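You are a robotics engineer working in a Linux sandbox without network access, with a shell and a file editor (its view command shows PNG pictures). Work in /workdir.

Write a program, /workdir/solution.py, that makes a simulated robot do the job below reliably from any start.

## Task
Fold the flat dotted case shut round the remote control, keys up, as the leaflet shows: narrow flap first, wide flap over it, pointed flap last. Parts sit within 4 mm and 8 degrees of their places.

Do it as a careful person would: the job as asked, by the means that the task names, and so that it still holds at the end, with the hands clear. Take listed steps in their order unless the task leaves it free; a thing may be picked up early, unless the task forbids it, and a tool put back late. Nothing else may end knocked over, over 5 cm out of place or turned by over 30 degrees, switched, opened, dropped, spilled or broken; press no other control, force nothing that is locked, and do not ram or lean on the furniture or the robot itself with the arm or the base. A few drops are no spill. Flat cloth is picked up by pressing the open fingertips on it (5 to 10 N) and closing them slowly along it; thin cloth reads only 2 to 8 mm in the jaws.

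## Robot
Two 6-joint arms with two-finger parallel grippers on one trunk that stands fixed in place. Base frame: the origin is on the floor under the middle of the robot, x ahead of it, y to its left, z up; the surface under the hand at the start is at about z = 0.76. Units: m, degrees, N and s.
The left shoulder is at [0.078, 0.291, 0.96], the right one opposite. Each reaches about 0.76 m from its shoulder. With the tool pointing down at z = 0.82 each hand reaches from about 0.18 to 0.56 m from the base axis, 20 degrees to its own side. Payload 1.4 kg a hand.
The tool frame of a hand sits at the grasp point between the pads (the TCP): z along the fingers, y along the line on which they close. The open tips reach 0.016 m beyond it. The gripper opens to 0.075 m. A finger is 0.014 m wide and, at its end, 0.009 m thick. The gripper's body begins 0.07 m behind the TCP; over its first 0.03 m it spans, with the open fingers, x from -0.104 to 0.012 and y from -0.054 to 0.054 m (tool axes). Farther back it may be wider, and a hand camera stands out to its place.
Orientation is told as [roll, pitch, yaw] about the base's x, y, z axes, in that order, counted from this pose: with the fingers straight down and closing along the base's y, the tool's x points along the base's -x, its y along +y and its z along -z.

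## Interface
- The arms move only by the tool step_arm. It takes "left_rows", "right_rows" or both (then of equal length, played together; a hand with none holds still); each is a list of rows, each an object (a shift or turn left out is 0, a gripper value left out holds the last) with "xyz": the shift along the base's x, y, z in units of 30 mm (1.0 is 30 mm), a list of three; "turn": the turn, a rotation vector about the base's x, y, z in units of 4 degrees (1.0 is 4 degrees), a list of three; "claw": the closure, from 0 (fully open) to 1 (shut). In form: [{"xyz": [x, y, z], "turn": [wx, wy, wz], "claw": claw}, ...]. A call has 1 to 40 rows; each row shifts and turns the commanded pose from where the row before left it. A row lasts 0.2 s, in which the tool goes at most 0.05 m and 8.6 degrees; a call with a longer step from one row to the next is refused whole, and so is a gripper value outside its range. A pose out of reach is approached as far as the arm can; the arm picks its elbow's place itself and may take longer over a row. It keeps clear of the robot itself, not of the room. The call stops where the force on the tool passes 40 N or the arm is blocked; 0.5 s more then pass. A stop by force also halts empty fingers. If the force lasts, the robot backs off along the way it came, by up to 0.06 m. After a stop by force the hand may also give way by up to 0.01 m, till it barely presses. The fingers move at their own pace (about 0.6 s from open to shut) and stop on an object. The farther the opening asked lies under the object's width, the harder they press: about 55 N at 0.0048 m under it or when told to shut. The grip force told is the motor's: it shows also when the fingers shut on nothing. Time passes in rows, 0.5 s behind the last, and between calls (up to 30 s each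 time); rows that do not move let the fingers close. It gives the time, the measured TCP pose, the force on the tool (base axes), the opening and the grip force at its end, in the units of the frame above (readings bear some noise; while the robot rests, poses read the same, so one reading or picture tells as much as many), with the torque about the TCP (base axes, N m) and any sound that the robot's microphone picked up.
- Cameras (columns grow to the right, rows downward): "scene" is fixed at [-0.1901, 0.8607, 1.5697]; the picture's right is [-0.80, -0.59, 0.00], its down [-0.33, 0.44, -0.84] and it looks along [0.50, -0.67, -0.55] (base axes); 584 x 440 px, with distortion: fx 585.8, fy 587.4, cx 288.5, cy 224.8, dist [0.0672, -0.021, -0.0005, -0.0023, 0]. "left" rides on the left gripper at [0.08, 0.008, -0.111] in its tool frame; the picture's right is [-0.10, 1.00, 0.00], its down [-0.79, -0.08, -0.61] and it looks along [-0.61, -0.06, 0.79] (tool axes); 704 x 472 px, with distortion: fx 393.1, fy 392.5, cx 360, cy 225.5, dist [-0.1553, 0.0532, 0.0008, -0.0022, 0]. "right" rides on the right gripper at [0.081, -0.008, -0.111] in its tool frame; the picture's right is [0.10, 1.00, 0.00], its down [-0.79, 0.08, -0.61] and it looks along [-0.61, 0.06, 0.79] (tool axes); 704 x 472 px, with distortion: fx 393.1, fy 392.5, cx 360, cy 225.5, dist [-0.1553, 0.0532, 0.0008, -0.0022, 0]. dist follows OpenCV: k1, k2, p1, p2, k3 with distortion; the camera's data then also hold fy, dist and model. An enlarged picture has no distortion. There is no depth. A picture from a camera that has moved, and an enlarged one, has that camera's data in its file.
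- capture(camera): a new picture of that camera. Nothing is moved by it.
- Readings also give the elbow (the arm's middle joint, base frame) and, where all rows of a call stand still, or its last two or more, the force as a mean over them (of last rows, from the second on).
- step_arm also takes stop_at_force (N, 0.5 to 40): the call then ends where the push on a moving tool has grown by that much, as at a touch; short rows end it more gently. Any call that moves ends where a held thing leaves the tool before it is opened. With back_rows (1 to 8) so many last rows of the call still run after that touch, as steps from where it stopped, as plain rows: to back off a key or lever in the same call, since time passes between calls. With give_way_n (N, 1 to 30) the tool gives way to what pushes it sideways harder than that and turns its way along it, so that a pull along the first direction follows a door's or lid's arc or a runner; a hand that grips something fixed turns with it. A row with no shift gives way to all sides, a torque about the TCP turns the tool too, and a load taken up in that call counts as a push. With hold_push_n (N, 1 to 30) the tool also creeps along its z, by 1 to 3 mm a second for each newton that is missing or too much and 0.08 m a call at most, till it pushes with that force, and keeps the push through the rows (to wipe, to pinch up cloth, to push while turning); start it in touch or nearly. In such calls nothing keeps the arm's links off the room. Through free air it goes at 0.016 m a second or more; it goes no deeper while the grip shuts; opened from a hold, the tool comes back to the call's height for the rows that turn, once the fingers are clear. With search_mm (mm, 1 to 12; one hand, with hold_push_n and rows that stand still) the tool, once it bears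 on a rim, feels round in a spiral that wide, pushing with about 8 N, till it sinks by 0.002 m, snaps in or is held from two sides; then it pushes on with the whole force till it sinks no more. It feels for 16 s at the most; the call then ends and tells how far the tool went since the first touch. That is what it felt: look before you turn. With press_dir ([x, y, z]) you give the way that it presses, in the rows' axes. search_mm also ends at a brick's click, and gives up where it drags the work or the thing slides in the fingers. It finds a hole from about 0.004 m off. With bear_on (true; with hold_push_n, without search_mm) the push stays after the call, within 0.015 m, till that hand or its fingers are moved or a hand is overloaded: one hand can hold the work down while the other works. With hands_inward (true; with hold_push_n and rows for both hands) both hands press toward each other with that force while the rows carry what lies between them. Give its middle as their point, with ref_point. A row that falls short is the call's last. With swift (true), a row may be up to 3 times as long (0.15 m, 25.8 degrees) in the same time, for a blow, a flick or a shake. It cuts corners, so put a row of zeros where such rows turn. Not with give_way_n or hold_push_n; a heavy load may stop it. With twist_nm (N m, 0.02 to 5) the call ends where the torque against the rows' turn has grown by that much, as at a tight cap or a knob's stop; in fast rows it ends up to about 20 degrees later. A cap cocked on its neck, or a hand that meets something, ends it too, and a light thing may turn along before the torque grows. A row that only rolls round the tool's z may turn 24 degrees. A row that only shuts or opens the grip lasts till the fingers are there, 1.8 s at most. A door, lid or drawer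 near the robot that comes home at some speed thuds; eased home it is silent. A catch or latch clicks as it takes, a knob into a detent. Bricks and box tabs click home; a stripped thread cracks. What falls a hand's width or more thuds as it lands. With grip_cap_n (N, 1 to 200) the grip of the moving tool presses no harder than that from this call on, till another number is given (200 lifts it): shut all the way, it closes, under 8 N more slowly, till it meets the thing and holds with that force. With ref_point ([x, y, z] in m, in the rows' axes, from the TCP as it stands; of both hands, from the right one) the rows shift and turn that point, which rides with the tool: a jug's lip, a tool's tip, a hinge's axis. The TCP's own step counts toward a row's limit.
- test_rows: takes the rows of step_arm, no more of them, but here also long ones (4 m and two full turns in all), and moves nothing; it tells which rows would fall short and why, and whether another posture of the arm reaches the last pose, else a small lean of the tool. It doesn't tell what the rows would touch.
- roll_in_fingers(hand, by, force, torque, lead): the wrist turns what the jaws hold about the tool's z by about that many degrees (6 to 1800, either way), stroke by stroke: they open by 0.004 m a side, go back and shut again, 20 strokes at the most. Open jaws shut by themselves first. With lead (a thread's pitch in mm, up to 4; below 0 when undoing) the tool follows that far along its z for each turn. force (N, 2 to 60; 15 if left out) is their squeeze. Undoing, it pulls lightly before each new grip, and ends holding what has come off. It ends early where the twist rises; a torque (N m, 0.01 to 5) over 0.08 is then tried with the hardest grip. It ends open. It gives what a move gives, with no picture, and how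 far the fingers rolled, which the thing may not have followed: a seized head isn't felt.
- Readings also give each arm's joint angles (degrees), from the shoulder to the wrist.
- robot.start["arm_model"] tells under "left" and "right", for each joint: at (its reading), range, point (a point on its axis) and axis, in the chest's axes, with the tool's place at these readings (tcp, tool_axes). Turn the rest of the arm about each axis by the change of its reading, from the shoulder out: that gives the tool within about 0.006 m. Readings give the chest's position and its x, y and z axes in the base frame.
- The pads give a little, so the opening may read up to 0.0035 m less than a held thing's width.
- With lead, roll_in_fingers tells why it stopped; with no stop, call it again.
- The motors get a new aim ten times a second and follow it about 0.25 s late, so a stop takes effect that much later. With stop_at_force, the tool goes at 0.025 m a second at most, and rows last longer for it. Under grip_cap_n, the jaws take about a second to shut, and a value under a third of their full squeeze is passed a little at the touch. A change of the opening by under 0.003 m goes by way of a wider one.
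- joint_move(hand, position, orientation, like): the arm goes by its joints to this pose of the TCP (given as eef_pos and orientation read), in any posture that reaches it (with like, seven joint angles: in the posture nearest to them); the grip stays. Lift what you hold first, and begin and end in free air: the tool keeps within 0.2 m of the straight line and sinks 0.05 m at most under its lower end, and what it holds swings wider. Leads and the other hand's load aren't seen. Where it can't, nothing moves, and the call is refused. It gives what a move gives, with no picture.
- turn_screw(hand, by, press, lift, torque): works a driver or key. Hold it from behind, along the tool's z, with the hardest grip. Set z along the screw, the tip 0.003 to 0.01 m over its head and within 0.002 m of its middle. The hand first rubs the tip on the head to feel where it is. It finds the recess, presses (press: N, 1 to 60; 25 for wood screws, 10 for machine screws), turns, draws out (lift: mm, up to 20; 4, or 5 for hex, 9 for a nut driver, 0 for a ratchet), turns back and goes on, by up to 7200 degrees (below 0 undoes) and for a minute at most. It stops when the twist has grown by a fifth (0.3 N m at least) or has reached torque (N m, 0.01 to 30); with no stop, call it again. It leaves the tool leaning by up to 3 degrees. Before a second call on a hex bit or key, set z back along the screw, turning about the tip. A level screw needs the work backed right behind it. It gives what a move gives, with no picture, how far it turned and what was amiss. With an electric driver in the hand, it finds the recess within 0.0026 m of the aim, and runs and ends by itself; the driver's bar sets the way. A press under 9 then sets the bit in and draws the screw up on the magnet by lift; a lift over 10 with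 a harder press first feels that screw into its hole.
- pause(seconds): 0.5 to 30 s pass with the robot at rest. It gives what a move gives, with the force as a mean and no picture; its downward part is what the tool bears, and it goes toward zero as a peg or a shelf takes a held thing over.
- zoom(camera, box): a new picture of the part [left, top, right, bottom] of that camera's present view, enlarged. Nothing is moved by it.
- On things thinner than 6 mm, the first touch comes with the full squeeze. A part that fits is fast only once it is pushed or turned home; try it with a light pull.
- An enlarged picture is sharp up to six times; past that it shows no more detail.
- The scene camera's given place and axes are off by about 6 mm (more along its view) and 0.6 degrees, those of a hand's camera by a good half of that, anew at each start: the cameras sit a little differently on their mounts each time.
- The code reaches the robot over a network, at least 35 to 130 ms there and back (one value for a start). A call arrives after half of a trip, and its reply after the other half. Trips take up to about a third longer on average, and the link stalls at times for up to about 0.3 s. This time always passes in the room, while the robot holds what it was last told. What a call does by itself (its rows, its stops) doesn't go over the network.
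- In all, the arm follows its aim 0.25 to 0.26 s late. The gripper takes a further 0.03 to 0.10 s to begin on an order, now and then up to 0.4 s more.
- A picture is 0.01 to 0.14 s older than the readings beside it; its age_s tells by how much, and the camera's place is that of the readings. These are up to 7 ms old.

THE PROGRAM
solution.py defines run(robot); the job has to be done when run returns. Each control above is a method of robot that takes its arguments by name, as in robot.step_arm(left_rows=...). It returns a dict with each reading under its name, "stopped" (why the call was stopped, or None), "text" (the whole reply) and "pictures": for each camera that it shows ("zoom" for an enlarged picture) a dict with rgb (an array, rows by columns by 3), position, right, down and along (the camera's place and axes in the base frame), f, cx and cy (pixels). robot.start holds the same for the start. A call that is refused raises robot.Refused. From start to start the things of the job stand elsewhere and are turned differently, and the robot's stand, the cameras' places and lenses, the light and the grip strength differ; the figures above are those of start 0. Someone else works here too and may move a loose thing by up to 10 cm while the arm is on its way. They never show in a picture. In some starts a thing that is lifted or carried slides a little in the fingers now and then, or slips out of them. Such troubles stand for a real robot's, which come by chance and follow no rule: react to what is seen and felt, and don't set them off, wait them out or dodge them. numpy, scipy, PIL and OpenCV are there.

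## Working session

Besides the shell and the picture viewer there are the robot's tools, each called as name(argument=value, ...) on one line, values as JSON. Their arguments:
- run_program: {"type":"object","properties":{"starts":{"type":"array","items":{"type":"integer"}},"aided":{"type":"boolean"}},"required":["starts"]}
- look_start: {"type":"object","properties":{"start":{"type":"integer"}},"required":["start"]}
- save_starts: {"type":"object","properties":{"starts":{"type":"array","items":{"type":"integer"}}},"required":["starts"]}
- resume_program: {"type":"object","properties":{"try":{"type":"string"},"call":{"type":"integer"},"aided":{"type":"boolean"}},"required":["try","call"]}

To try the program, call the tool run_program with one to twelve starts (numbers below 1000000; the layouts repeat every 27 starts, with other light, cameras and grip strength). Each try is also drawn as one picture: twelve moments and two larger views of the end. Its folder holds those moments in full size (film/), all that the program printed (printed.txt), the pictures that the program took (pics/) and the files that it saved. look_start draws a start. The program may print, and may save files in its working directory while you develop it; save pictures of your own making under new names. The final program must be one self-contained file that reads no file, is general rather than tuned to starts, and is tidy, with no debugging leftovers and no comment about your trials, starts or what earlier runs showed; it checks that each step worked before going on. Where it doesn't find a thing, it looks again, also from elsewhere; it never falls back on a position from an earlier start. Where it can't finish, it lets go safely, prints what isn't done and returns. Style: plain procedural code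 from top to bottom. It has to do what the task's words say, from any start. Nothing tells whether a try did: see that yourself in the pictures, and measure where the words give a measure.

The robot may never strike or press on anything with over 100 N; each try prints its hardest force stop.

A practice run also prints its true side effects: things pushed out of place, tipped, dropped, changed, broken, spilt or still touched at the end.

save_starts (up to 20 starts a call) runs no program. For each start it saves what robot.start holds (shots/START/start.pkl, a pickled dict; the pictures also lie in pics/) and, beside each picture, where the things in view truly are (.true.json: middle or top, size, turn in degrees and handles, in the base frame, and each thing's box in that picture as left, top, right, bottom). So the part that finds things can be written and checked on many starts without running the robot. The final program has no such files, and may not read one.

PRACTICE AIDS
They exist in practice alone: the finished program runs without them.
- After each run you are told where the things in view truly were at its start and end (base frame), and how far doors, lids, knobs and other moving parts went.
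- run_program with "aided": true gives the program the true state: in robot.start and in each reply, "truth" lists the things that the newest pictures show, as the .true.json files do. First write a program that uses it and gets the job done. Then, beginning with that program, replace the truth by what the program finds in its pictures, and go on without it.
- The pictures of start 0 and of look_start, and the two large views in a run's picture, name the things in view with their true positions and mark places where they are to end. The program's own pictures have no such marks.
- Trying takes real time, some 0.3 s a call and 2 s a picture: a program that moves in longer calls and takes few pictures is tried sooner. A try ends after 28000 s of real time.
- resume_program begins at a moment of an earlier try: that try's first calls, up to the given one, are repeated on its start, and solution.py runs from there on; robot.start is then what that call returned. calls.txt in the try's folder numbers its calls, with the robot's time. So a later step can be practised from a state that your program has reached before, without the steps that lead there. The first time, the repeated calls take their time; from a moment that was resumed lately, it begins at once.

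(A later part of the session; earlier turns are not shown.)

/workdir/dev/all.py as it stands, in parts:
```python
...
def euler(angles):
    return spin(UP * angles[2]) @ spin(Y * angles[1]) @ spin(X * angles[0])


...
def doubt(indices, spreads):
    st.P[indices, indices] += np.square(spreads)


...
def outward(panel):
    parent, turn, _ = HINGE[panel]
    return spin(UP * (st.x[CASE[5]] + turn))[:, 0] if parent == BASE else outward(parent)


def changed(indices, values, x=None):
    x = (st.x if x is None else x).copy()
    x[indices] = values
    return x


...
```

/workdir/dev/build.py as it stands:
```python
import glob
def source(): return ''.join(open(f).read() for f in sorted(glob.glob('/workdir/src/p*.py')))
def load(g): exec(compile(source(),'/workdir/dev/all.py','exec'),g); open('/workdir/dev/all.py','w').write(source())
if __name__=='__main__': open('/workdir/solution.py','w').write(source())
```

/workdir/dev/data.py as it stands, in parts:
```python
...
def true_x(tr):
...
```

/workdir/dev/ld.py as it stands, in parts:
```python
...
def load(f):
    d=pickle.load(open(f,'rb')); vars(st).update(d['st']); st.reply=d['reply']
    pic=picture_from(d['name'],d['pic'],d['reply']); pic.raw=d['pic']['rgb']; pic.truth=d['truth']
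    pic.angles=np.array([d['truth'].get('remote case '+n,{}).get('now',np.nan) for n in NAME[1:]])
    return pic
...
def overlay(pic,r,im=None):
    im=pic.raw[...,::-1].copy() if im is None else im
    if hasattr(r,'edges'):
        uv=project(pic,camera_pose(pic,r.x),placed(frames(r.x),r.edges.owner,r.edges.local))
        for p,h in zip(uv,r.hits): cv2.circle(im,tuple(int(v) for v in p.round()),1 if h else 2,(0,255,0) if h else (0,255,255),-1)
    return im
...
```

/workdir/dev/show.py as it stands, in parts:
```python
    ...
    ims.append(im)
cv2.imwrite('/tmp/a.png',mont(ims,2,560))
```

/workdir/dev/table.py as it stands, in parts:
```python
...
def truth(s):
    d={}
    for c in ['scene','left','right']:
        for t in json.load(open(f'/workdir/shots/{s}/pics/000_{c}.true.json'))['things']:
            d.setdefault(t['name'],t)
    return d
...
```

```bash
cd /workdir; dev/C 039_start114 'choose_place' 'push narrow flap' | grep -vE "^  #" | cut -c1-170 | head -40; echo;  dev/C 039_start113 'choose_place' 'push wide side' | grep -vE "^  #" | cut -c1-170 | head -60
```

```text
/workdir/runs/039_start114
#29 t194 > choose_place
#29 t200 > drag [ 0.3816 -0.032  39.8056]
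#33 case r True 0.98 n89 mis 0.03 f2 E 11 18 14 13 14 13 14 c 445,-31,40 r -146.9,-174.0,0.5,51.1
   plan pull the case: right ease 1.00 cost 0.00 q [34. 41. 97. 42. 90. -5.]
#44 case r True 0.88 n181 mis 0.02 f1 E 11 14 10 12 14 13 14 c 397,-31,39 r -106.7,-205.7,0.6,51.9
#44 t242 > drag [ 0.3816 -0.032  39.8056]
#46 case r True 0.93 n86 mis 0.03 f2 E 11 14 10 12 13 13 14 c 397,-31,39 r -106.3,-205.6,0.5,52.0
   plan pull the case: right ease 1.00 cost 0.00 q [ 39.  34. 109.  36.  90.  -0.]
#56 case r True 0.88 n181 mis 0.02 f2 E 10 14 7 12 13 13 14 c 391,-32,37 r -96.1,-210.9,0.6,53.4
#56 t276 > drag [ 0.3816 -0.032  39.8056]
#58 case r True 0.86 n78 mis 0.04 f2 E 10 15 7 12 12 12 14 c 390,-33,37 r -95.8,-211.0,0.6,53.4
   plan pull the case: right ease 1.00 cost 0.00 q [ 39.  33. 111.  36.  90.   2.]
#68 case r True 0.86 n177 mis 0.01 f2 E 9 14 5 12 12 12 14 c 388,-28,39 r -102.8,-212.9,0.6,51.8
#68 t305 > look_at_remote
#70 case r True 0.98 n146 mis 0.02 f2 E 8 14 4 12 4 12 14 c 388,-29,39 r -102.2,-212.7,0.7,51.7
#70 remote r True 0.88 n44  f1 E 9 14 4 12 3 12 14 c 388,-30,39 r -101.2,-210.0,0.5,51.5
#70 t315 > carry_remote
#74 case r False  mis 0.04 f4 E 9 14 4 12 3 12 14 c 388,-30,39 r -101.2,-210.0,0.5,51.5
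#74 remote r True 1.00 n41  f1 E 9 14 4 12 3 12 14 c 388,-30,39 r -101.2,-210.2,0.4,51.5
#78 case r True 0.90 n208 mis 0.03 f2 E 8 14 3 13 3 12 14 c 387,-30,39 r -101.4,-210.6,0.5,51.5
#82 case r False  mis 0.06 f6 E 8 14 3 13 3 12 14 c 387,-30,39 r -101.4,-210.6,0.5,51.5
#82 remote r True 0.93 n37  f1 E 8 14 3 13 3 12 14 c 387,-30,39 r -101.4,-210.6,0.5,51.6
#86 case r True 0.87 n201 mis 0.03 f1 E 9 14 3 13 4 12 14 c 387,-30,39 r -101.4,-210.7,0.5,51.6
#90 case r False  mis 0.04 f5 E 9 14 3 13 4 12 14 c 387,-30,39 r -101.4,-210.7,0.5,51.6
#90 remote r True 0.98 n40  f1 E 9 14 3 13 4 12 14 c 387,-30,39 r -101.4,-210.7,0.5,51.6
#94 case r True 0.88 n189 mis 0.02 f2 E 9 14 3 13 4 12 14 c 387,-30,39 r -101.3,-210.7,0.5,51.7
#98 case r True 0.62 n25 mis 0.05 f5 E 9 14 3 13 4 12 14 c 386,-29,39 r -101.3,-211.8,0.5,51.7
#98 remote r True 0.97 n39  f1 E 9 14 3 13 4 12 14 c 387,-29,39 r -101.3,-211.5,0.4,51.7
   plan pick up the remote: right ease 1.00 cost 0.28 q [  7.  36. 103.  39.  78. -83.]
#107 t457 > look_at_remote
#109 case r True 0.86 n127 mis 0.02 f2 E 7 14 5 13 4 13 14 c 389,-30,39 r -2.3,-1.0,2.8,-0.3
#109 remote r True 1.00 n31  f1 E 7 14 5 13 4 13 14 c 389,-30,39 r -2.8,-0.6,2.7,-0.1
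#109 t464 > carry_remote
#111 case r True 0.84 n104 mis 0.01 f2 E 7 14 4 13 4 12 14 c 389,-31,39 r -2.8,-0.6,2.6,-0.1
#111 remote r True 1.00 n42  f1 E 7 14 4 13 4 12 14 c 389,-31,39 r -2.9,-0.7,2.6,-0.1
   plan pick up the remote: right ease 1.00 cost 0.00 q [39. 53. 73. 54. 90.  0.]
#119 t495 > look_at_remote
#121 case r True 0.90 n141 mis 0.02 f2 E -1 12 1 12 4 12 14 c 389,-31,39 r 0.2,0.4,2.7,-0.1
#121 remote r True 0.94 n51  f1 E -1 12 2 11 4 12 14 c 389,-31,39 r 0.4,-0.4,2.5,-0.1

/workdir/runs/039_start113
#25 t171 > choose_place
#25 t243 > drag [  0.4026   0.0979 229.2679]
#27 case r True 0.86 n193 mis 0.03 f1 E 15 14 13 14 14 13 15 c 424,99,291 r 253.0,60.6,0.2,-38.6
   plan pull the case: right ease 1.00 cost 0.37 q [ 32.  59.  62.  54.  66. -78.]
#40 case r True 0.85 n158 mis 0.01 f3 E 11 13 -0 11 14 13 15 c 408,98,229 r 52.3,263.4,0.2,23.7
#40 t301 > look_at_remote
#42 case r None  mis 0.10 f1 E 11 13 -0 11 14 13 15 c 408,98,229 r 52.3,263.4,0.2,23.7
#42 remote r True 0.89 n33  f1 E 11 13 -0 11 14 13 15 c 408,98,229 r 54.9,263.6,0.1,23.5
#42 t311 > carry_remote
#44 case r True 0.62 n94 mis 0.03 f6 E 11 14 -1 11 14 13 15 c 408,98,229 r 54.0,263.3,0.1,23.4
#44 remote r True 0.81 n29  f1 E 11 14 -1 11 14 13 15 c 408,99,229 r 53.5,266.3,-0.5,23.3
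   plan pick up the remote: right ease 1.00 cost 0.55 q [ 13.  58.  67.  35.  60. -54.]
#57 t364 > look_at_remote
#60 case l True 0.82 n134 mis 0.03 f6 E 11 13 1 9 14 10 14 c 421,118,229 r 22.4,2.7,2.8,0.1
#60 remote l False   f7 E 11 13 1 9 14 10 14 c 421,118,229 r 22.4,2.7,2.8,0.1
#62 case l True 0.84 n129 mis 0.01 f1 E 12 13 1 9 14 10 14 c 421,118,229 r 22.5,2.8,2.8,0.1
#62 remote l True 1.00 n54  f7 E 12 13 1 9 14 10 14 c 421,118,229 r -9.2,1.6,2.4,1.8
#62 t414 > carry_remote
#64 case l True 0.95 n102 mis 0.01 f2 E 12 13 1 8 14 10 15 c 421,118,229 r -9.3,1.5,2.4,1.8
#64 remote l True 1.00 n44  f1 E 12 13 1 8 14 10 15 c 421,118,229 r -8.9,1.6,2.6,1.8
   plan pick up the remote: left ease 1.00 cost 0.01 q [20. 44. 91. 46. 90. 71.]
#76 t458 > look_at_remote
#78 case l True 0.94 n149 mis 0.02 f2 E 7 12 1 8 14 10 15 c 420,117,229 r -1.1,-0.4,2.8,0.2
#78 remote l True 0.96 n51  f1 E 7 12 1 8 14 10 15 c 420,117,229 r -1.7,0.5,2.7,-0.2
#78 t467 > push narrow flap 74 0.012
#80 case l True 0.92 n153 mis 0.01 f1 E 4 13 -0 9 13 10 15 c 419,118,229 r -0.0,0.2,3.2,-0.2
   plan fold the narrow flap: left ease 1.00 cost 0.00 q [ 11.  20. 133.  19.  85.  61.]
#95 case l True 0.86 n174 mis 0.02 f3 E 3 71 0 9 13 9 15 c 421,116,229 r -0.2,0.7,3.2,-0.1
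#97 case l True 0.90 n180 mis 0.02 f2 E 2 72 1 8 13 9 14 c 421,116,229 r -0.3,0.7,3.2,-0.1
#97 t513 > carry narrow flap 55
#99 case l True 0.92 n128 mis 0.02 f2 E 1 73 1 8 13 9 14 c 421,116,229 r -0.4,0.7,3.2,-0.1
   plan lead the narrow flap: left ease 0.88 cost 0.45 q [ 37.  10. 134.  19. 101. -94.]
#110 case l True 0.83 n164 mis 0.04 f5 E 53 46 2 8 13 10 14 c 422,117,229 r -0.3,0.4,3.2,-0.0 | T 53 47 1 8 13 9 13 c 429,119,-130 r -1,1,4,0
#110 t559 > push wide flap 72 0.012
#112 case l True 0.87 n149 mis 0.01 f2 E 51 49 1 7 13 10 14 c 422,117,229 r -0.3,0.5,3.1,-0.0
   plan fold the wide flap: left ease 1.00 cost 0.33 q [ 34.  57.  66.  47.  89. -97.]
#124 case l True 0.77 n153 mis 0.03 f7 E 51 48 0 58 13 9 14 c 414,125,229 r -0.2,0.4,3.1,-0.0
#124 t601 > carry wide flap 80.0
PRINT Setback: no hand can reach to lead the wide flap
#126 case l True 0.71 n131 mis 0.04 f4 E 52 48 0 58 13 9 13 c 414,125,229 r -0.2,0.5,3.1,-0.0
#126 t621 > choose_place
#126 t625 > drag [  0.4595   0.0107 217.875 ]
#128 case l True 0.81 n85 mis 0.02 f2 E 52 48 -0 58 13 9 13 c 412,125,229 r -0.4,0.7,3.1,0.0
   plan pull the case: left ease 0.91 cost 0.10 q [ 49.  38. 103.  39.  90. -82.]
#137 case l True 0.66 n101 mis 0.03 f6 E 50 49 6 58 13 9 13 c 447,43,220 r -0.7,0.8,3.0,0.1
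#137 t676 > drag [  0.4595   0.0107 217.875 ]
#139 case l True 0.68 n76 mis 0.03 f5 E 50 49 5 58 12 8 14 c 447,43,220 r -0.7,0.7,3.0,0.1
   plan pull the case: left ease 0.91 cost 0.10 q [ 53.  50.  81.  49.  90. -87.]
#149 case l True 0.72 n122 mis 0.03 f6 E 49 49 6 58 12 5 14 c 459,21,219 r -0.9,1.2,3.0,0.3
#149 t740 > carry wide flap 80.0
#152 case r True 0.76 n90 mis 0.06 f4 E 49 49 6 58 12 5 14 c 459,20,218 r -1.2,2.8,2.9,-0.2
   plan lead the wide flap: right ease 1.00 cost 0.40 q [19. 54. 60. 48. 59. -9.]
#163 case r True 0.81 n151 mis 0.05 f5 E 49 48 65 24 12 4 14 c 459,25,218 r -2.1,2.8,3.0,-0.4
#163 t807 > push wide side 85.5 0.005
```

```bash
cd /workdir; dev/L 039_start113 | awk '/^#42 .*carry_remote/,/^#62 t/' | cut -c1-150; dev/L 039_start113 | awk '/^#110 t/,/^#124 t/' | cut -c1-150
```

```text
#42 t311 > carry_remote
  #43 r 13 T 12 14 -3 13 14 10 14 c 414,102,762,-130,t1 r 52,264,1,23,t0 F [-3. -1.  0.] w 65.7
#44 case r True 0.62 n94 mis 0.03 f6 E 11 14 -1 11 14 13 15 c 408,98,229 r 54.0,263.3,0.1,23.4 | T 12 14 -3 13 14 10 14 c 414,102,762,-130,t1 r 52,264
#44 remote r True 0.81 n29  f1 E 11 14 -1 11 14 13 15 c 408,99,229 r 53.5,266.3,-0.5,23.3 | T 12 14 -3 13 14 10 14 c 414,102,762,-130,t1 r 52,264,1,23
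   plan pick up the remote: right ease 1.00 cost 0.55 q [ 13.  58.  67.  35.  60. -54.]
  #45 r 12 T 12 14 -3 13 14 10 14 c 414,102,762,-130,t1 r 52,264,1,23,t0 F [-0. -0.  0.] w 65.7
     ~miss [ 0.2081 -0.5766 -0.0519]
  #46 r 5 T 12 14 -3 13 14 10 14 c 414,102,762,-130,t1 r 53,262,-0,23,t0 F [ 0. -0.  1.] w 45.5
  #47 r 39 T 12 14 -3 13 14 10 14 c 414,102,762,-130,t1 r 7,-1,51,0,t3 F [-1. -1.  0.] w 45.5
     ~miss [ 7.7382 -1.276  -6.9044]
  #48 r 7 T 12 14 -3 13 14 10 14 c 414,102,762,-130,t1 r 5,0,10,0,t3 F [-1.  0. -1.] w 45.5
     ~miss [ 6.2556  1.4599 -5.3746]
  #50 r 14 T 12 14 -0 11 14 10 14 c 426,119,762,-130,t0 r -8,2,7,1,t2 F [-0. -1.  0.] w 45.5
     ~miss [0.0681 0.7105 2.2082]
  #51 r 2 T 12 14 -0 11 14 10 14 c 427,120,762,-130,t0 r -8,1,6,1,t2 F [1. 0. 0.] w 45.5
     ~ [-1.4185  0.2222  5.2456] 0.9
  #52 r 2 T 12 14 -0 10 13 10 14 c 427,120,762,-130,t0 r -9,2,4,1,t1 F [-0.  0.  2.] w 45.5
     ~ [-1.8925  0.8995  2.464 ] 1.5
  #53 r 2 T 11 14 -0 10 13 10 14 c 427,120,762,-130,t0 r -9,2,4,1,t1 F [-0. -0.  5.] w 45.5
     ~ [-2.0978 -0.4042  1.9596] 1.6
  #54 r 2 T 11 14 -0 10 13 10 14 c 427,120,762,-130,t0 r -9,2,4,1,t1 F [-0.  0.  3.] w 45.5
     ~ [-2.0484 -0.1427  2.0621] 1.5
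  #55 r 2 T 11 14 -0 10 13 10 14 c 427,121,762,-130,t0 r -8,3,4,1,t1 F [-0. -1.  1.] w 45.5
     ~ [-1.4599 -0.4343  2.2615] 1.3
  #56 r 2 T 11 14 0 10 13 10 14 c 427,121,762,-130,t0 r -8,3,4,1,t0 F [0. 0. 0.] w 58.1
  #57 r 7 T 11 14 0 10 13 10 14 c 427,121,762,-130,t0 r -8,3,4,1,t0 F [-0.  1. -0.] w 58.1
     ~miss [-0.5383  0.273  -1.5088]
#57 t364 > look_at_remote
  #58 r 20 T 11 14 0 10 13 10 14 c 427,121,762,-130,t0 r -8,3,4,1,t0 F [ 1. -0.  1.] w 75.3
  #59 l 12 T 11 14 0 10 13 10 14 c 427,121,762,-130,t0 r -8,3,4,1,t0 F [-1.  1. -1.] w 74.8
#60 case l True 0.82 n134 mis 0.03 f6 E 11 13 1 9 14 10 14 c 421,118,229 r 22.4,2.7,2.8,0.1 | T 11 14 0 10 13 10 14 c 427,121,762,-130,t0 r -8,3,4,1,t
#60 remote l False   f7 E 11 13 1 9 14 10 14 c 421,118,229 r 22.4,2.7,2.8,0.1 | T 11 14 0 10 13 10 14 c 427,121,762,-130,t0 r -8,3,4,1,t0
  #61 l 10 T 11 14 0 10 13 10 14 c 427,121,762,-130,t0 r -8,3,4,1,t0 F [ 0. -1.  1.] w 74.8
#62 case l True 0.84 n129 mis 0.01 f1 E 12 13 1 9 14 10 14 c 421,118,229 r 22.5,2.8,2.8,0.1 | T 11 14 0 10 13 10 14 c 427,121,762,-130,t0 r -8,3,4,1,t
#62 remote l True 1.00 n54  f7 E 12 13 1 9 14 10 14 c 421,118,229 r -9.2,1.6,2.4,1.8 | T 11 14 0 10 13 10 14 c 427,121,762,-130,t0 r -8,3,4,1,t0
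#62 t414 > carry_remote
#110 t559 > push wide flap 72 0.012
  #111 l 7 T 53 47 1 8 13 9 13 c 429,119,762,-130,t0 r -1,1,4,0,t0 F [-1.  1. -0.] w 0.2
#112 case l True 0.87 n149 mis 0.01 f2 E 51 49 1 7 13 10 14 c 422,117,229 r -0.3,0.5,3.1,-0.0 | T 53 47 1 8 13 9 13 c 429,119,762,-130,t0 r -1,1,4,0,t
   plan fold the wide flap: left ease 1.00 cost 0.33 q [ 34.  57.  66.  47.  89. -97.]
  #113 l 13 T 53 47 1 8 13 9 13 c 429,119,762,-130,t0 r -1,1,4,0,t0 F [0. 0. 0.] w 0.2
     ~miss [ 0.1807 -0.0922 -0.5517]
  #114 l 2 T 53 47 1 8 13 9 13 c 429,119,762,-130,t0 r -1,1,4,0,t0 F [ 1. -0.  0.] w 0.2
     ~ [0.2644 1.8263 0.8353] 0.5
  #115 l 2 T 53 47 1 8 13 9 13 c 429,119,762,-130,t0 r -1,1,4,0,t0 F [ 0. -0.  0.] w 0.2
     ~ [-0.1088  1.0318  0.3457] 0.6
  #116 l 2 T 53 47 0 9 13 9 13 c 428,120,762,-130,t0 r -1,1,4,0,t0 F [-0.  1.  1.] w 0.2
     ~ [0.6304 1.2939 0.474 ] 2.2
  #117 l 15 T 53 47 -0 48 13 9 13 c 426,121,762,-131,t0 r -1,1,4,0,t0 F [ 1. -1.  0.] w 0.2
     ~miss [0.0035 3.5013 0.9665]
  #118 l 2 T 53 47 -0 48 13 8 13 c 421,126,762,-131,t0 r -1,1,4,0,t0 F [-1.  0.  2.] w 0.2
     ~ [-0.2215  1.1269 -3.1203] 1.3
  #119 l 2 T 53 47 -0 56 13 8 13 c 421,126,762,-131,t0 r -1,1,4,0,t0 F [ 0. -1.  0.] w 0.2
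     ~ [-0.2147  2.3114 -1.4698] 2.8
  #120 l 2 T 53 47 -0 58 13 8 13 c 421,126,762,-131,t0 r -1,1,4,0,t0 F [-1. -0. -1.] w 0.2
     ~ [-0.0055  1.164   1.8597] 3.4
  #121 l 2 T 53 47 -0 58 13 8 13 c 421,126,762,-131,t0 r -1,1,4,0,t0 F [-0. -0.  1.] w 0.2
     ~ [-0.5878 -1.641   1.1748] 2.3
  #122 l 7 T 53 47 -0 58 13 8 13 c 421,126,762,-131,t0 r -1,1,4,0,t0 F [ 0. -0.  0.] w 0.2
     ~miss [ 1.2205  0.0744 -0.7448]
  #123 l 6 T 53 47 -0 58 13 8 13 c 421,126,762,-131,t0 r -1,1,4,0,t0 F [ 2. -1.  0.] w 74.9
#124 case l True 0.77 n153 mis 0.03 f7 E 51 48 0 58 13 9 14 c 414,125,229 r -0.2,0.4,3.1,-0.0 | T 53 47 -0 58 13 8 13 c 421,126,762,-131,t0 r -1,1,4,0
#124 t601 > carry wide flap 80.0
```

```bash
cd /workdir/dev; python3 - <<'EOF'
from ld import *
pic=load('/workdir/runs/039_start113/p049.pkl')
x0=st.x.copy()
starts = [changed(REMOTE[:3], st.x[REMOTE[:3]] + outward(HEAD_END) * slip) for slip in (0, -0.01, 0.01, -0.02, 0.02)]
results = [fit(pic, PANELS + [REMOTE_BODY], x) for x in starts]
for r in results: print(round(r.share,2),r.met.astype(int),r.seen[8],(r.x-x0)[REMOTE[:3]]@euler(x0[CASE[3:]])*1000,(r.x-x0)[CASE[:3]]@euler(x0[CASE[3:]])*1000,r.met[8]*r.share)
best=max(results, key=lambda result: result.met[REMOTE_BODY] * result.share + 3 * (result is results[0]))
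cv2.imwrite('/tmp/a.png',np.hstack([overlay(pic,results[0]),overlay(pic,best)]))
EOF
```

```text
0.77 [ 0  4 30  0 41  1  0  0 13  0] 33 [-0.5  0.6 -1.8] [-0.3 -1.2  0.1] 9.974137931034484
0.73 [ 0  4 31  0 40  0  0  0 13  0] 35 [-9.8  3.  -0.4] [-0.7 -0.1  0.1] 9.454545454545455
0.85 [ 0  3 32  0 40  1  0  0 14  0] 25 [29.   0.1 -2.5] [-0.8 -0.1  0.2] 11.88679245283019
0.7 [ 0  5 30  0 40  1  0  0  9  0] 31 [-24.    3.3  -0.7] [-0.7 -0.1  0.1] 6.322314049586777
0.9 [ 0  4 32  0 41  1  0  0 16  0] 24 [32.3  0.1 -2.4] [-0.7 -0.1  0.1] 14.323809523809524
```

View /tmp/a.png

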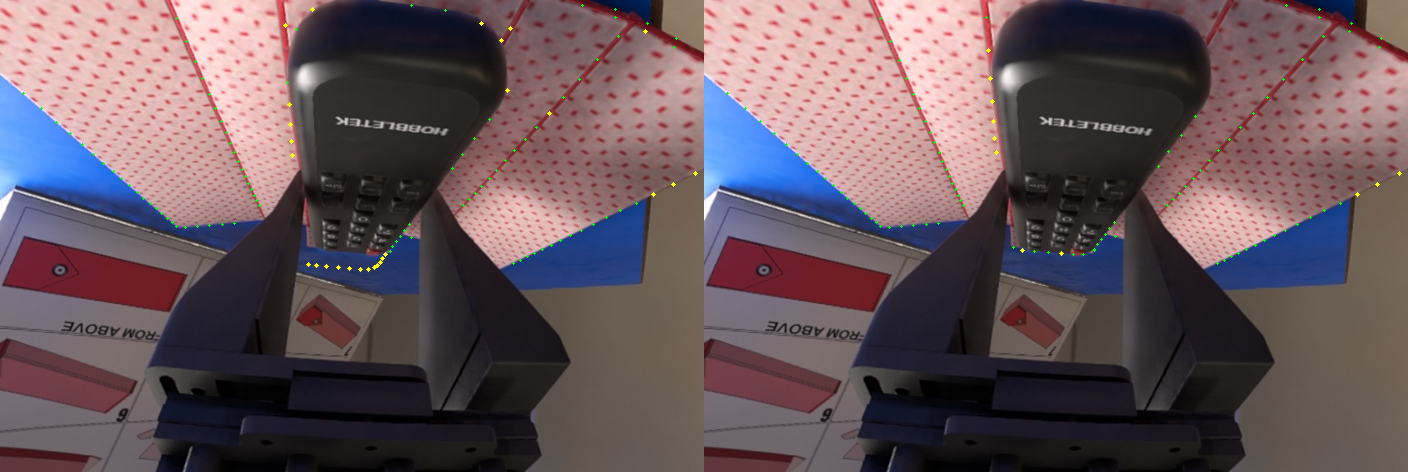

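```bash
cd /workdir/dev; cat > t15.py <<'EOF'
from ld import *
import re
def rel(x): return (x[REMOTE[:3]]-x[CASE[:3]])@euler(x[CASE[3:]])*1000
for d in sorted(glob.glob('/workdir/runs/03[3-9]*')+glob.glob('/workdir/runs/04*')):
    for f in sorted(glob.glob(d+'/p*.pkl')):
        if int(f[-7:-4])>140: break
        D=pickle.load(open(f,'rb'))
        if not D['st'].get('holding'): continue
        pic=load(f); x0,P0=st.x.copy(),st.P.copy(); tx=data.true_x(pic.truth); T=tx[13:16]*1000
        out=f'{f[14:-4]:22s} t{pic.truth["remote control"]["tilt"]} prior {rel(x0)-T}'
        for tilt in (1,3):
            st.x,st.P=x0.copy(),P0.copy(); doubt(REMOTE[4],np.sqrt(tilt**2-1))
            rs=[fit(pic,PANELS+[REMOTE_BODY],changed(REMOTE[:3],x0[REMOTE[:3]]+outward(HEAD_END)*s)) for s in (0,-.01,.01,-.02,.02)]
            b=max(rs,key=lambda r:r.met[8]*r.share+3*(r is rs[0]))
            out+=f' | r0 {(rel(rs[0].x)-T)[:2]} {rs[0].met[8]}/{rs[0].seen[8]}'+(f' BEST {(rel(b.x)-T)[:2]} {b.met[8]}/{b.seen[8]}' if b is not rs[0] else '')
        print(out,flush=True)
EOF
timeout 560 python3 t15.py
```

```text
033_start11/p065       t1 prior [-1.2 -1.1 -0.1] | r0 [0.6 0.3] 29/37 BEST [0.2 0.3] 33/37 | r0 [0.7 0.3] 32/37
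033_start11/p083       t0 prior [-0.4  0.4 -0.7] | r0 [-0.5  0.9] 21/21 | r0 [-0.5  1.1] 20/21
033_start11/p103       t0 prior [-0.9 -0.  -0.1] | r0 [-1.   0.4] 18/18 | r0 [-1.   0.4] 18/18
033_start14/p055       t2 prior [ 5.7 -2.   0.7] | r0 [4.4 1. ] 18/22 | r0 [4.4 0.9] 19/23
033_start14/p072       t1 prior [ 1.6  0.9 -2. ] | r0 [1.6 0.9] 20/20 | r0 [1.6 0.9] 20/20
033_start14/p092       t1 prior [-1.2  1.4  0.2] | r0 [-1. -0.] 20/20 | r0 [-1. -0.] 20/20
033_start14/p111       t0 prior [-1.  -0.  -0.7] | r0 [-0.9  0.2] 19/20 | r0 [-0.9  0.2] 19/20 BEST [1.  0.2] 22/23
033_start14/p131       t0 prior [ 0.5  0.6 -2.3] | r0 [0.5 1. ] 18/19 | r0 [0.6 1. ] 17/19 BEST [3.5 1. ] 20/20
033_start16/p051       t2 prior [-0.   2.3  0.1] | r0 [-0.4  0.7] 24/28 | r0 [0.  0.6] 25/29
033_start18/p055       t2 prior [-3.5 -0.5  1.5] | r0 [-2.7 -0.3] 29/30 | r0 [-2.6 -0.3] 31/31
033_start19/p042       t1 prior [-2.  -0.3  0.6] | r0 [-2.   0.1] 26/27 | r0 [-1.8  0.1] 23/27
033_start21/p047       t2 prior [ 1.  -0.9  2.2] | r0 [0.9 0.9] 24/26 | r0 [0.5 0.9] 25/26
036_start11/p061       t1 prior [2.  0.3 3.3] | r0 [1.9 0.6] 16/25 | r0 [1.9 0.6] 17/25
036_start11/p085       t0 prior [-1.1 -0.7  0.1] | r0 [-1.2 -0. ] 19/19 | r0 [-1.2 -0. ] 19/19
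036_start14/p049       t1 prior [1.6 4.8 1.8] | r0 [3.2 0.1] 17/21 | r0 [3.3 0.2] 18/21
036_start16/p054       t1 prior [-0.3  1.3 -0.5] | r0 [0.  0.3] 34/34 | r0 [0.  0.3] 34/34
036_start18/p050       t3 prior [ 0.2 -0.   0.7] | r0 [1.4 0.7] 28/31 | r0 [0.6 0.6] 27/30
036_start18/p069       t1 prior [0.  1.6 0.4] | r0 [0.2 0. ] 17/17 | r0 [0.2 0. ] 17/17
036_start19/p042       t1 prior [-1.3 -2.1  0.8] | r0 [-1.3  0.2] 23/26 | r0 [-1.5  0.3] 22/25 BEST [4.  0.4] 27/28
036_start19/p058       t1 prior [-0.5 -1.2 -1. ] | r0 [-0.7  0. ] 28/29 | r0 [-0.8  0. ] 27/29
036_start21/p047       t2 prior [-6.3 -3.1  2.2] | r0 [-8.1  0.1] 26/28 | r0 [-8.4 -0. ] 22/29
036_start21/p065       t2 prior [ 0.4  0.8 -0.7] | r0 [ 0.7 -0.1] 25/25 | r0 [ 0.1 -0.1] 26/26
037_start20/p047       t1 prior [-1.5  0.3  0.1] | r0 [-1.6 -0.1] 29/31 | r0 [-1.7 -0.1] 29/31
037_start20/p065       t1 prior [-0.8  0.1 -0.9] | r0 [-0.7  0.1] 17/17 | r0 [-0.7  0.1] 17/17
037_start22/p072       t2 prior [-0.4  1.2  0.1] | r0 [0.4 0.2] 26/28 BEST [1.  0.2] 30/30 | r0 [0.8 0.2] 30/30
037_start23/p049       t2 prior [ 0.4 -1.3  0.5] | r0 [0.3 0.2] 22/26 | r0 [0.3 0.3] 26/26
037_start25/p063       t3 prior [-0.9 -0.1  1.4] | r0 [-0.4  0.3] 32/33 | r0 [-0.4  0.3] 32/34
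037_start25/p082       t2 prior [-6.7  1.5 -0.9] | r0 [-6.7  0.4] 17/18 | r0 [-6.7  0.5] 17/17
037_start25/p096       t1 prior [-2.1  0.7 -1.1] | r0 [-2.1  0.4] 19/19 | r0 [-2.1  0.4] 19/19
037_start26/p119       t1 prior [-185.9   24.1    0.7] | r0 [-185.7   23.3] 14/32 | r0 [-186.6   23.4] 14/32
038_start0/p054        t2 prior [-0.1  2.6  0.2] | r0 [-1.2  0.5] 28/37 | r0 [-1.3  0.5] 29/36 BEST [-0.7  0.6] 33/40
038_start1/p070        t1 prior [-1.3 -3.9  1.8] | r0 [-0.3  0.2] 27/29 | r0 [-0.1  0.1] 28/31
038_start2/p050        t1 prior [-1.1 -1.2  0.9] | r0 [-0.3  0.5] 28/36 | r0 [-0.7  0.5] 30/36
038_start2/p065        t1 prior [4.9 0.2 1.1] | r0 [ 4.7 -0.2] 17/17 | r0 [ 4.7 -0.2] 17/17
038_start2/p081        t1 prior [ 0.9 -0.3 -1.2] | r0 [ 0.9 -0.3] 18/18 | r0 [ 0.8 -0.2] 18/18
038_start24/p059       t0 prior [1.6 2.5 0.6] | r0 [2.3 0.9] 17/18 BEST [0.9 1. ] 20/20 | r0 [2.2 0.8] 18/19
038_start24/p076       t1 prior [-1.4  0.7  2.7] | r0 [-1.4  1.7] 13/17 | r0 [-1.4  1.9] 14/18
038_start24/p094       t0 prior [ 0.2 -0.3 -0.5] | r0 [0.3 0.3] 18/18 | r0 [0.3 0.4] 18/19
038_start25/p050       t1 prior [-0.   0.7  1.7] | r0 [0.2 0.6] 27/30 | r0 [-0.6  0.6] 27/31
038_start25/p068       t2 prior [ 2.5  1.3 -1. ] | r0 [ 2.5 -0.4] 19/21 | r0 [ 2.5 -0.4] 21/21
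038_start26/p060       t1 prior [-6.  -5.7  2.9] | r0 [-6.8 -2.8] 4/15 BEST [3.2 0.5] 13/22 | r0 [-6.9 -1.5] 10/16 BEST [-1.4  0.4] 18/21
038_start26/p079       t0 prior [-2.2 -1.8 -0.1] | r0 [-2.6 -0.4] 17/19 | r0 [-2.6 -0.3] 17/19
039_start111/p048      t2 prior [1.  1.8 0.7] | r0 [1.8 0.7] 27/30 | r0 [1.4 0.7] 28/30
039_start111/p065      t1 prior [ 0.8 -0.3 -0.4] | r0 [ 0.9 -0.9] 16/16 | r0 [ 0.9 -0.8] 16/16 BEST [ 3.3 -0.7] 19/19
039_start112/p046      t0 prior [-0.7 -1.   1.4] | r0 [-0.6 -0.2] 23/26 BEST [3.2 0.1] 29/29 | r0 [-0.7 -0.1] 24/25 BEST [3.2 0.1] 29/29
039_start112/p062      t0 prior [ 0.7 -1.5 -0.9] | r0 [ 1.  -0.4] 16/16 | r0 [ 1.  -0.4] 16/16
039_start113/p049      t3 prior [1.3 1.2 6.9] | r0 [1.1 3. ] 13/33 BEST [34.3  1.5] 16/24 | r0 [1.  3.2] 14/34 BEST [8.7 0.2] 16/30
039_start113/p069      t0 prior [ 1.3 -0.7 -0.7] | r0 [ 1.4 -0.2] 18/19 | r0 [ 1.4 -0.2] 17/18
039_start114/p103      t1 prior [ 1.4 -2.9  3. ] | r0 [3.1 0.6] 24/25 | r0 [3.1 0.5] 23/25
039_start114/p116      t1 prior [ 0.3  0.5 -0. ] | r0 [0.2 0.2] 18/18 | r0 [0.2 0.2] 17/17
039_start115/p046      t1 prior [-1.5  0.4  1.7] | r0 [-1.2  0.3] 32/33 | r0 [-1.3  0.3] 31/33
039_start116/p051      t1 prior [2.8 3.7 2.7] | r0 [3.9 0.9] 14/22 BEST [-19.9  -0. ] 21/27 | r0 [3.8 0. ] 17/20
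039_start116/p068      t1 prior [ 1.9  0.6 -1.3] | r0 [2.1 0.8] 18/18 | r0 [2.  0.8] 20/20
```

```bash
cd /workdir; dev/L 039_start115 | awk '/> push narrow side/,/> squeeze/' | sed -e 's/,762,/,/g; s/,t0//g' | cut -c1-135 | head -64
```

```text
#125 t508 > push narrow side 85.5 0.005
  #126 r 14 T 50 56 86 32 14 10 13 c 468,33,-141 r 3,0,4,-1 F [ 0.  0. -0.] w 75.0
  #127 l 14 T 50 56 86 32 14 10 13 c 468,33,-141 r 3,0,4,-1 F [ 0.  0. -0.] w 0.0
#128 case l True 0.82 n111 mis 0.03 f3 E 50 56 87 30 14 10 14 c 463,36,219 r 1.7,0.8,3.1,-0.3 | T 50 56 86 32 14 10 13 c 468,33,-141 r 
   plan fold the narrow side: left ease 1.00 cost 0.00 q [ 23.  37. 103.  27.  83.  63.]
  #129 l 16 T 50 56 86 32 14 10 13 c 468,33,-141 r 3,0,4,-1 F [-0.  0.  0.] w 0.0
     ~miss [-0.6257  2.5708 -0.3204]
  #130 l 2 T 50 56 86 32 14 10 13 c 468,33,-141 r 3,0,4,-1 F [-2.  2. -1.] w 0.0
     ~ [-0.1036 -0.0942  2.121 ] 1.0
  #131 l 2 T 50 56 86 32 14 10 13 c 468,33,-141 r 3,0,4,-1 F [-0. -1.  0.] w 0.0
     ~ [-1.4114  1.9554  1.0929] 1.7
  #132 l 2 T 50 56 86 32 14 10 13 c 468,33,-141 r 3,0,4,-1 F [ 0.  0. -0.] w 0.0
     ~ [ 0.5775 -0.8032 -1.1078] 1.4
  #133 l 2 T 50 56 86 32 14 10 13 c 468,33,-141 r 3,0,4,-1 F [-1.  0.  0.] w 0.0
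     ~ [ 1.6448 -3.3532 -1.7586] 1.7
  #134 l 2 T 51 56 86 32 14 10 13 c 468,33,-141 r 3,0,4,-1 F [-1.  1. -0.] w 0.0
     ~ [ 0.9372 -2.4693 -1.7707] 2.1
  #135 l 2 T 62 56 86 32 14 10 13 c 468,33,-141 r 3,0,4,-1 F [-1. -0. -1.] w 0.0
     ~ [ 0.7678 -1.8719  0.0566] 2.2
  #136 l 2 T 66 56 86 32 14 10 13 c 468,33,-141 r 3,0,4,-1 F [-1.  0. -1.] w 0.0
     ~ [ 0.2042 -2.8006 -0.7985] 2.6
  #137 l 2 T 76 56 86 32 14 10 13 c 468,33,-141 r 3,0,4,-1 F [ 0. -0. -1.] w 0.0
     ~ [-0.5796 -1.7269  0.0984] 3.2
  #138 l 2 T 97 56 86 32 14 10 13 c 468,32,-141 r 2,-0,4,-1 F [ 0.  0. -0.] w 0.0
     ~ [-0.4327  3.4031  2.8388] 4.3
  #139 l 2 T 98 56 86 32 14 10 13 c 468,32,-141 r 2,-0,4,-1 F [0. 0. 0.] w 0.0
     ~ [-0.8079  2.829   1.6424] 4.4
  #140 l 2 T 98 56 86 32 14 10 13 c 468,32,-141 r 2,-0,4,-1 F [1. 1. 0.] w 0.0
     ~ [ 1.8175  2.3685 -0.6685] 2.7
  #141 l 13 T 98 56 86 32 14 10 13 c 468,32,-141 r 2,-0,4,-1 F [-0. -0.  0.] w 0.0
     ~miss [ 0.6536 -1.0444 -2.8116]
  #142 l 6 T 98 56 86 32 14 10 13 c 468,32,-141 r 2,-0,4,-1 F [-1.  1. -0.] w 74.8
#143 case l True 0.87 n117 mis 0.04 f3 E 99 55 86 30 14 11 14 c 465,37,219 r 1.7,0.8,3.1,-0.4 | T 98 56 86 32 14 10 13 c 468,32,-141 r 
#143 t550 > carry wide flap 86.28091897467871
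  #144 l 4 T 98 56 86 32 14 10 13 c 468,32,-141 r 2,-0,4,-1 F [ 0. -0.  0.] w 17.8
  #145 l 7 T 98 56 86 32 14 10 13 c 468,32,-141 r 2,-0,4,-1 F [ 0.  0. -0.] w 17.8
  #146 l 4 T 98 56 86 32 14 10 13 c 468,32,-141 r 2,-0,4,-1 F [-1. -1.  0.] w 17.8
#147 case l True 0.97 n69 mis 0.04 f2 E 99 56 86 30 14 11 14 c 465,37,219 r 1.7,0.8,3.1,-0.3 | T 98 56 86 32 14 10 13 c 468,32,-141 r 2
   plan lead the wide flap: left ease 1.00 cost 0.25 q [24. 32. 96. 28. 78. 66.]
  #148 l 12 T 98 56 86 32 14 10 13 c 468,32,-141 r 2,-0,4,-1 F [-0. -0.  0.] w 17.8
     ~miss [-0.6336 -1.1848 -2.9   ]
  #149 l 2 T 98 56 86 32 14 10 13 c 468,32,-141 r 2,-0,4,-1 F [-0.  0. -1.] w 17.8
     ~ [-1.1618  2.3382  1.7593] 0.2
  #150 l 2 T 98 56 86 32 14 10 13 c 468,32,-141 r 2,-0,4,-1 F [-1. -0.  1.] w 17.8
     ~ [-0.3112  2.9223  2.0474] 0.2
  #151 l 2 T 98 56 86 32 14 10 13 c 468,32,-141 r 2,-0,4,-1 F [-1. -0. -0.] w 17.8
     ~ [ 1.0667 -0.0345 -0.8509] 0.5
  #152 l 5 T 98 56 87 30 14 10 13 c 468,32,-141 r 1,0,4,-1 F [ 0.  0. -0.] w 2.4
  #153 l 8 T 98 56 83 20 14 10 13 c 467,34,-141 r 2,1,4,0 F [-2.  0. -0.] w 2.4
     ~miss [ 0.741  -0.2413 -1.6311]
  #154 l 2 T 98 56 83 20 14 10 13 c 467,34,-141 r 2,1,4,0 F [-1.  2.  1.] w 13.6
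  #155 l 8 T 98 56 83 20 14 10 13 c 467,34,-141 r 2,1,4,0 F [ 1.  0. -0.] w 13.6
     ~miss [-1.0098 -0.6637 -2.1142]
  #156 l 4 T 98 56 83 20 14 10 13 c 467,34,-141 r 2,1,4,0 F [ 1. -0.  1.] w 75.0
  #157 l 6 T 98 56 83 20 14 10 13 c 467,34,-141 r 2,1,4,0 F [-0. -0. -1.] w 75.0
  #158 l 4 T 98 56 83 20 14 10 13 c 467,34,-141 r 2,1,4,0 F [-0.  1.  1.] w 75.0
#159 case l True 0.90 n103 mis 0.07 f7 E 98 56 81 21 14 11 14 c 467,40,220 r 1.7,0.8,3.1,-0.3 | T 98 56 83 20 14 10 13 c 467,34,-141 r 
#159 t591 > push narrow flap 180 0.012
  #160 l 5 T 98 56 83 20 14 10 13 c 467,34,-141 r 2,1,4,0 F [ 1. -2.  1.] w 0.1
  #161 l 6 T 98 56 83 20 14 10 13 c 467,34,-141 r 2,1,4,0 F [ 1. -1.  0.] w 0.1
  #162 l 4 T 98 56 83 20 14 10 13 c 467,34,-141 r 2,1,4,0 F [-1. -0.  1.] w 0.1
#163 case l True 0.78 n57 mis 0.03 f3 E 97 56 82 21 14 11 14 c 467,41,220 r 1.7,0.8,3.1,-0.3 | T 98 56 83 20 14 10 13 c 467,34,-141 r 2
   plan fold the narrow flap: left ease 1.00 cost 0.17 q [26. 46. 76. 49. 86. 66.]
  #164 l 11 T 98 56 83 20 14 10 13 c 467,34,-141 r 2,1,4,0 F [ 0. -0.  0.] w 0.1
```

```bash
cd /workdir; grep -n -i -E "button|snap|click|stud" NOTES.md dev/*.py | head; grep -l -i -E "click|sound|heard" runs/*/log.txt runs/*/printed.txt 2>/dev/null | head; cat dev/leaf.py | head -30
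```

```text
import pickle,glob,sys,numpy as np
for d in sorted(f for p in sys.argv[1:] for f in glob.glob(f'/workdir/runs/{p}*')):
    last={}
    for f in sorted(glob.glob(d+'/p*.pkl')):
        T=pickle.load(open(f,'rb'))['truth']
        for k,t in T.items():
            if 'remote c' in k: continue
            c=np.array(t.get('centre',[0,0,0]))
            if k in last and np.linalg.norm(c-last[k][0])>0.0012: print(d[14:],k,last[k][1],'->',f[-7:-4],((c-last[k][0])*1000).round())
            last[k]=(c,f[-7:-4])
```

```bash
cd /workdir; ls pics start0/pics runs/039_start116 | head -40; ls runs/039_start116/film
```

```text
pics:
a.png
l1.png
m1.png
m2.png

runs/039_start116:
calls.txt
film
film.png
log.txt
moves.pkl
p001.pkl
p004.pkl
p006.pkl
p008.pkl
p010.pkl
p012.pkl
p015.pkl
p017.pkl
p019.pkl
p021.pkl
p023.pkl
p025.pkl
p027.pkl
p030.pkl
p041.pkl
p044.pkl
p046.pkl
p051.pkl
p058.pkl
p060.pkl
p068.pkl
p078.pkl
p080.pkl
p095.pkl
p097.pkl
p107.pkl
p110.pkl
p122.pkl
00_0s.png
01_18s.png
02_70s.png
03_99s.png
04_145s.png
05_186s.png
06_271s.png
07_336s.png
08_427s.png
09_564s.png
10_778s.png
11_865s.png
```

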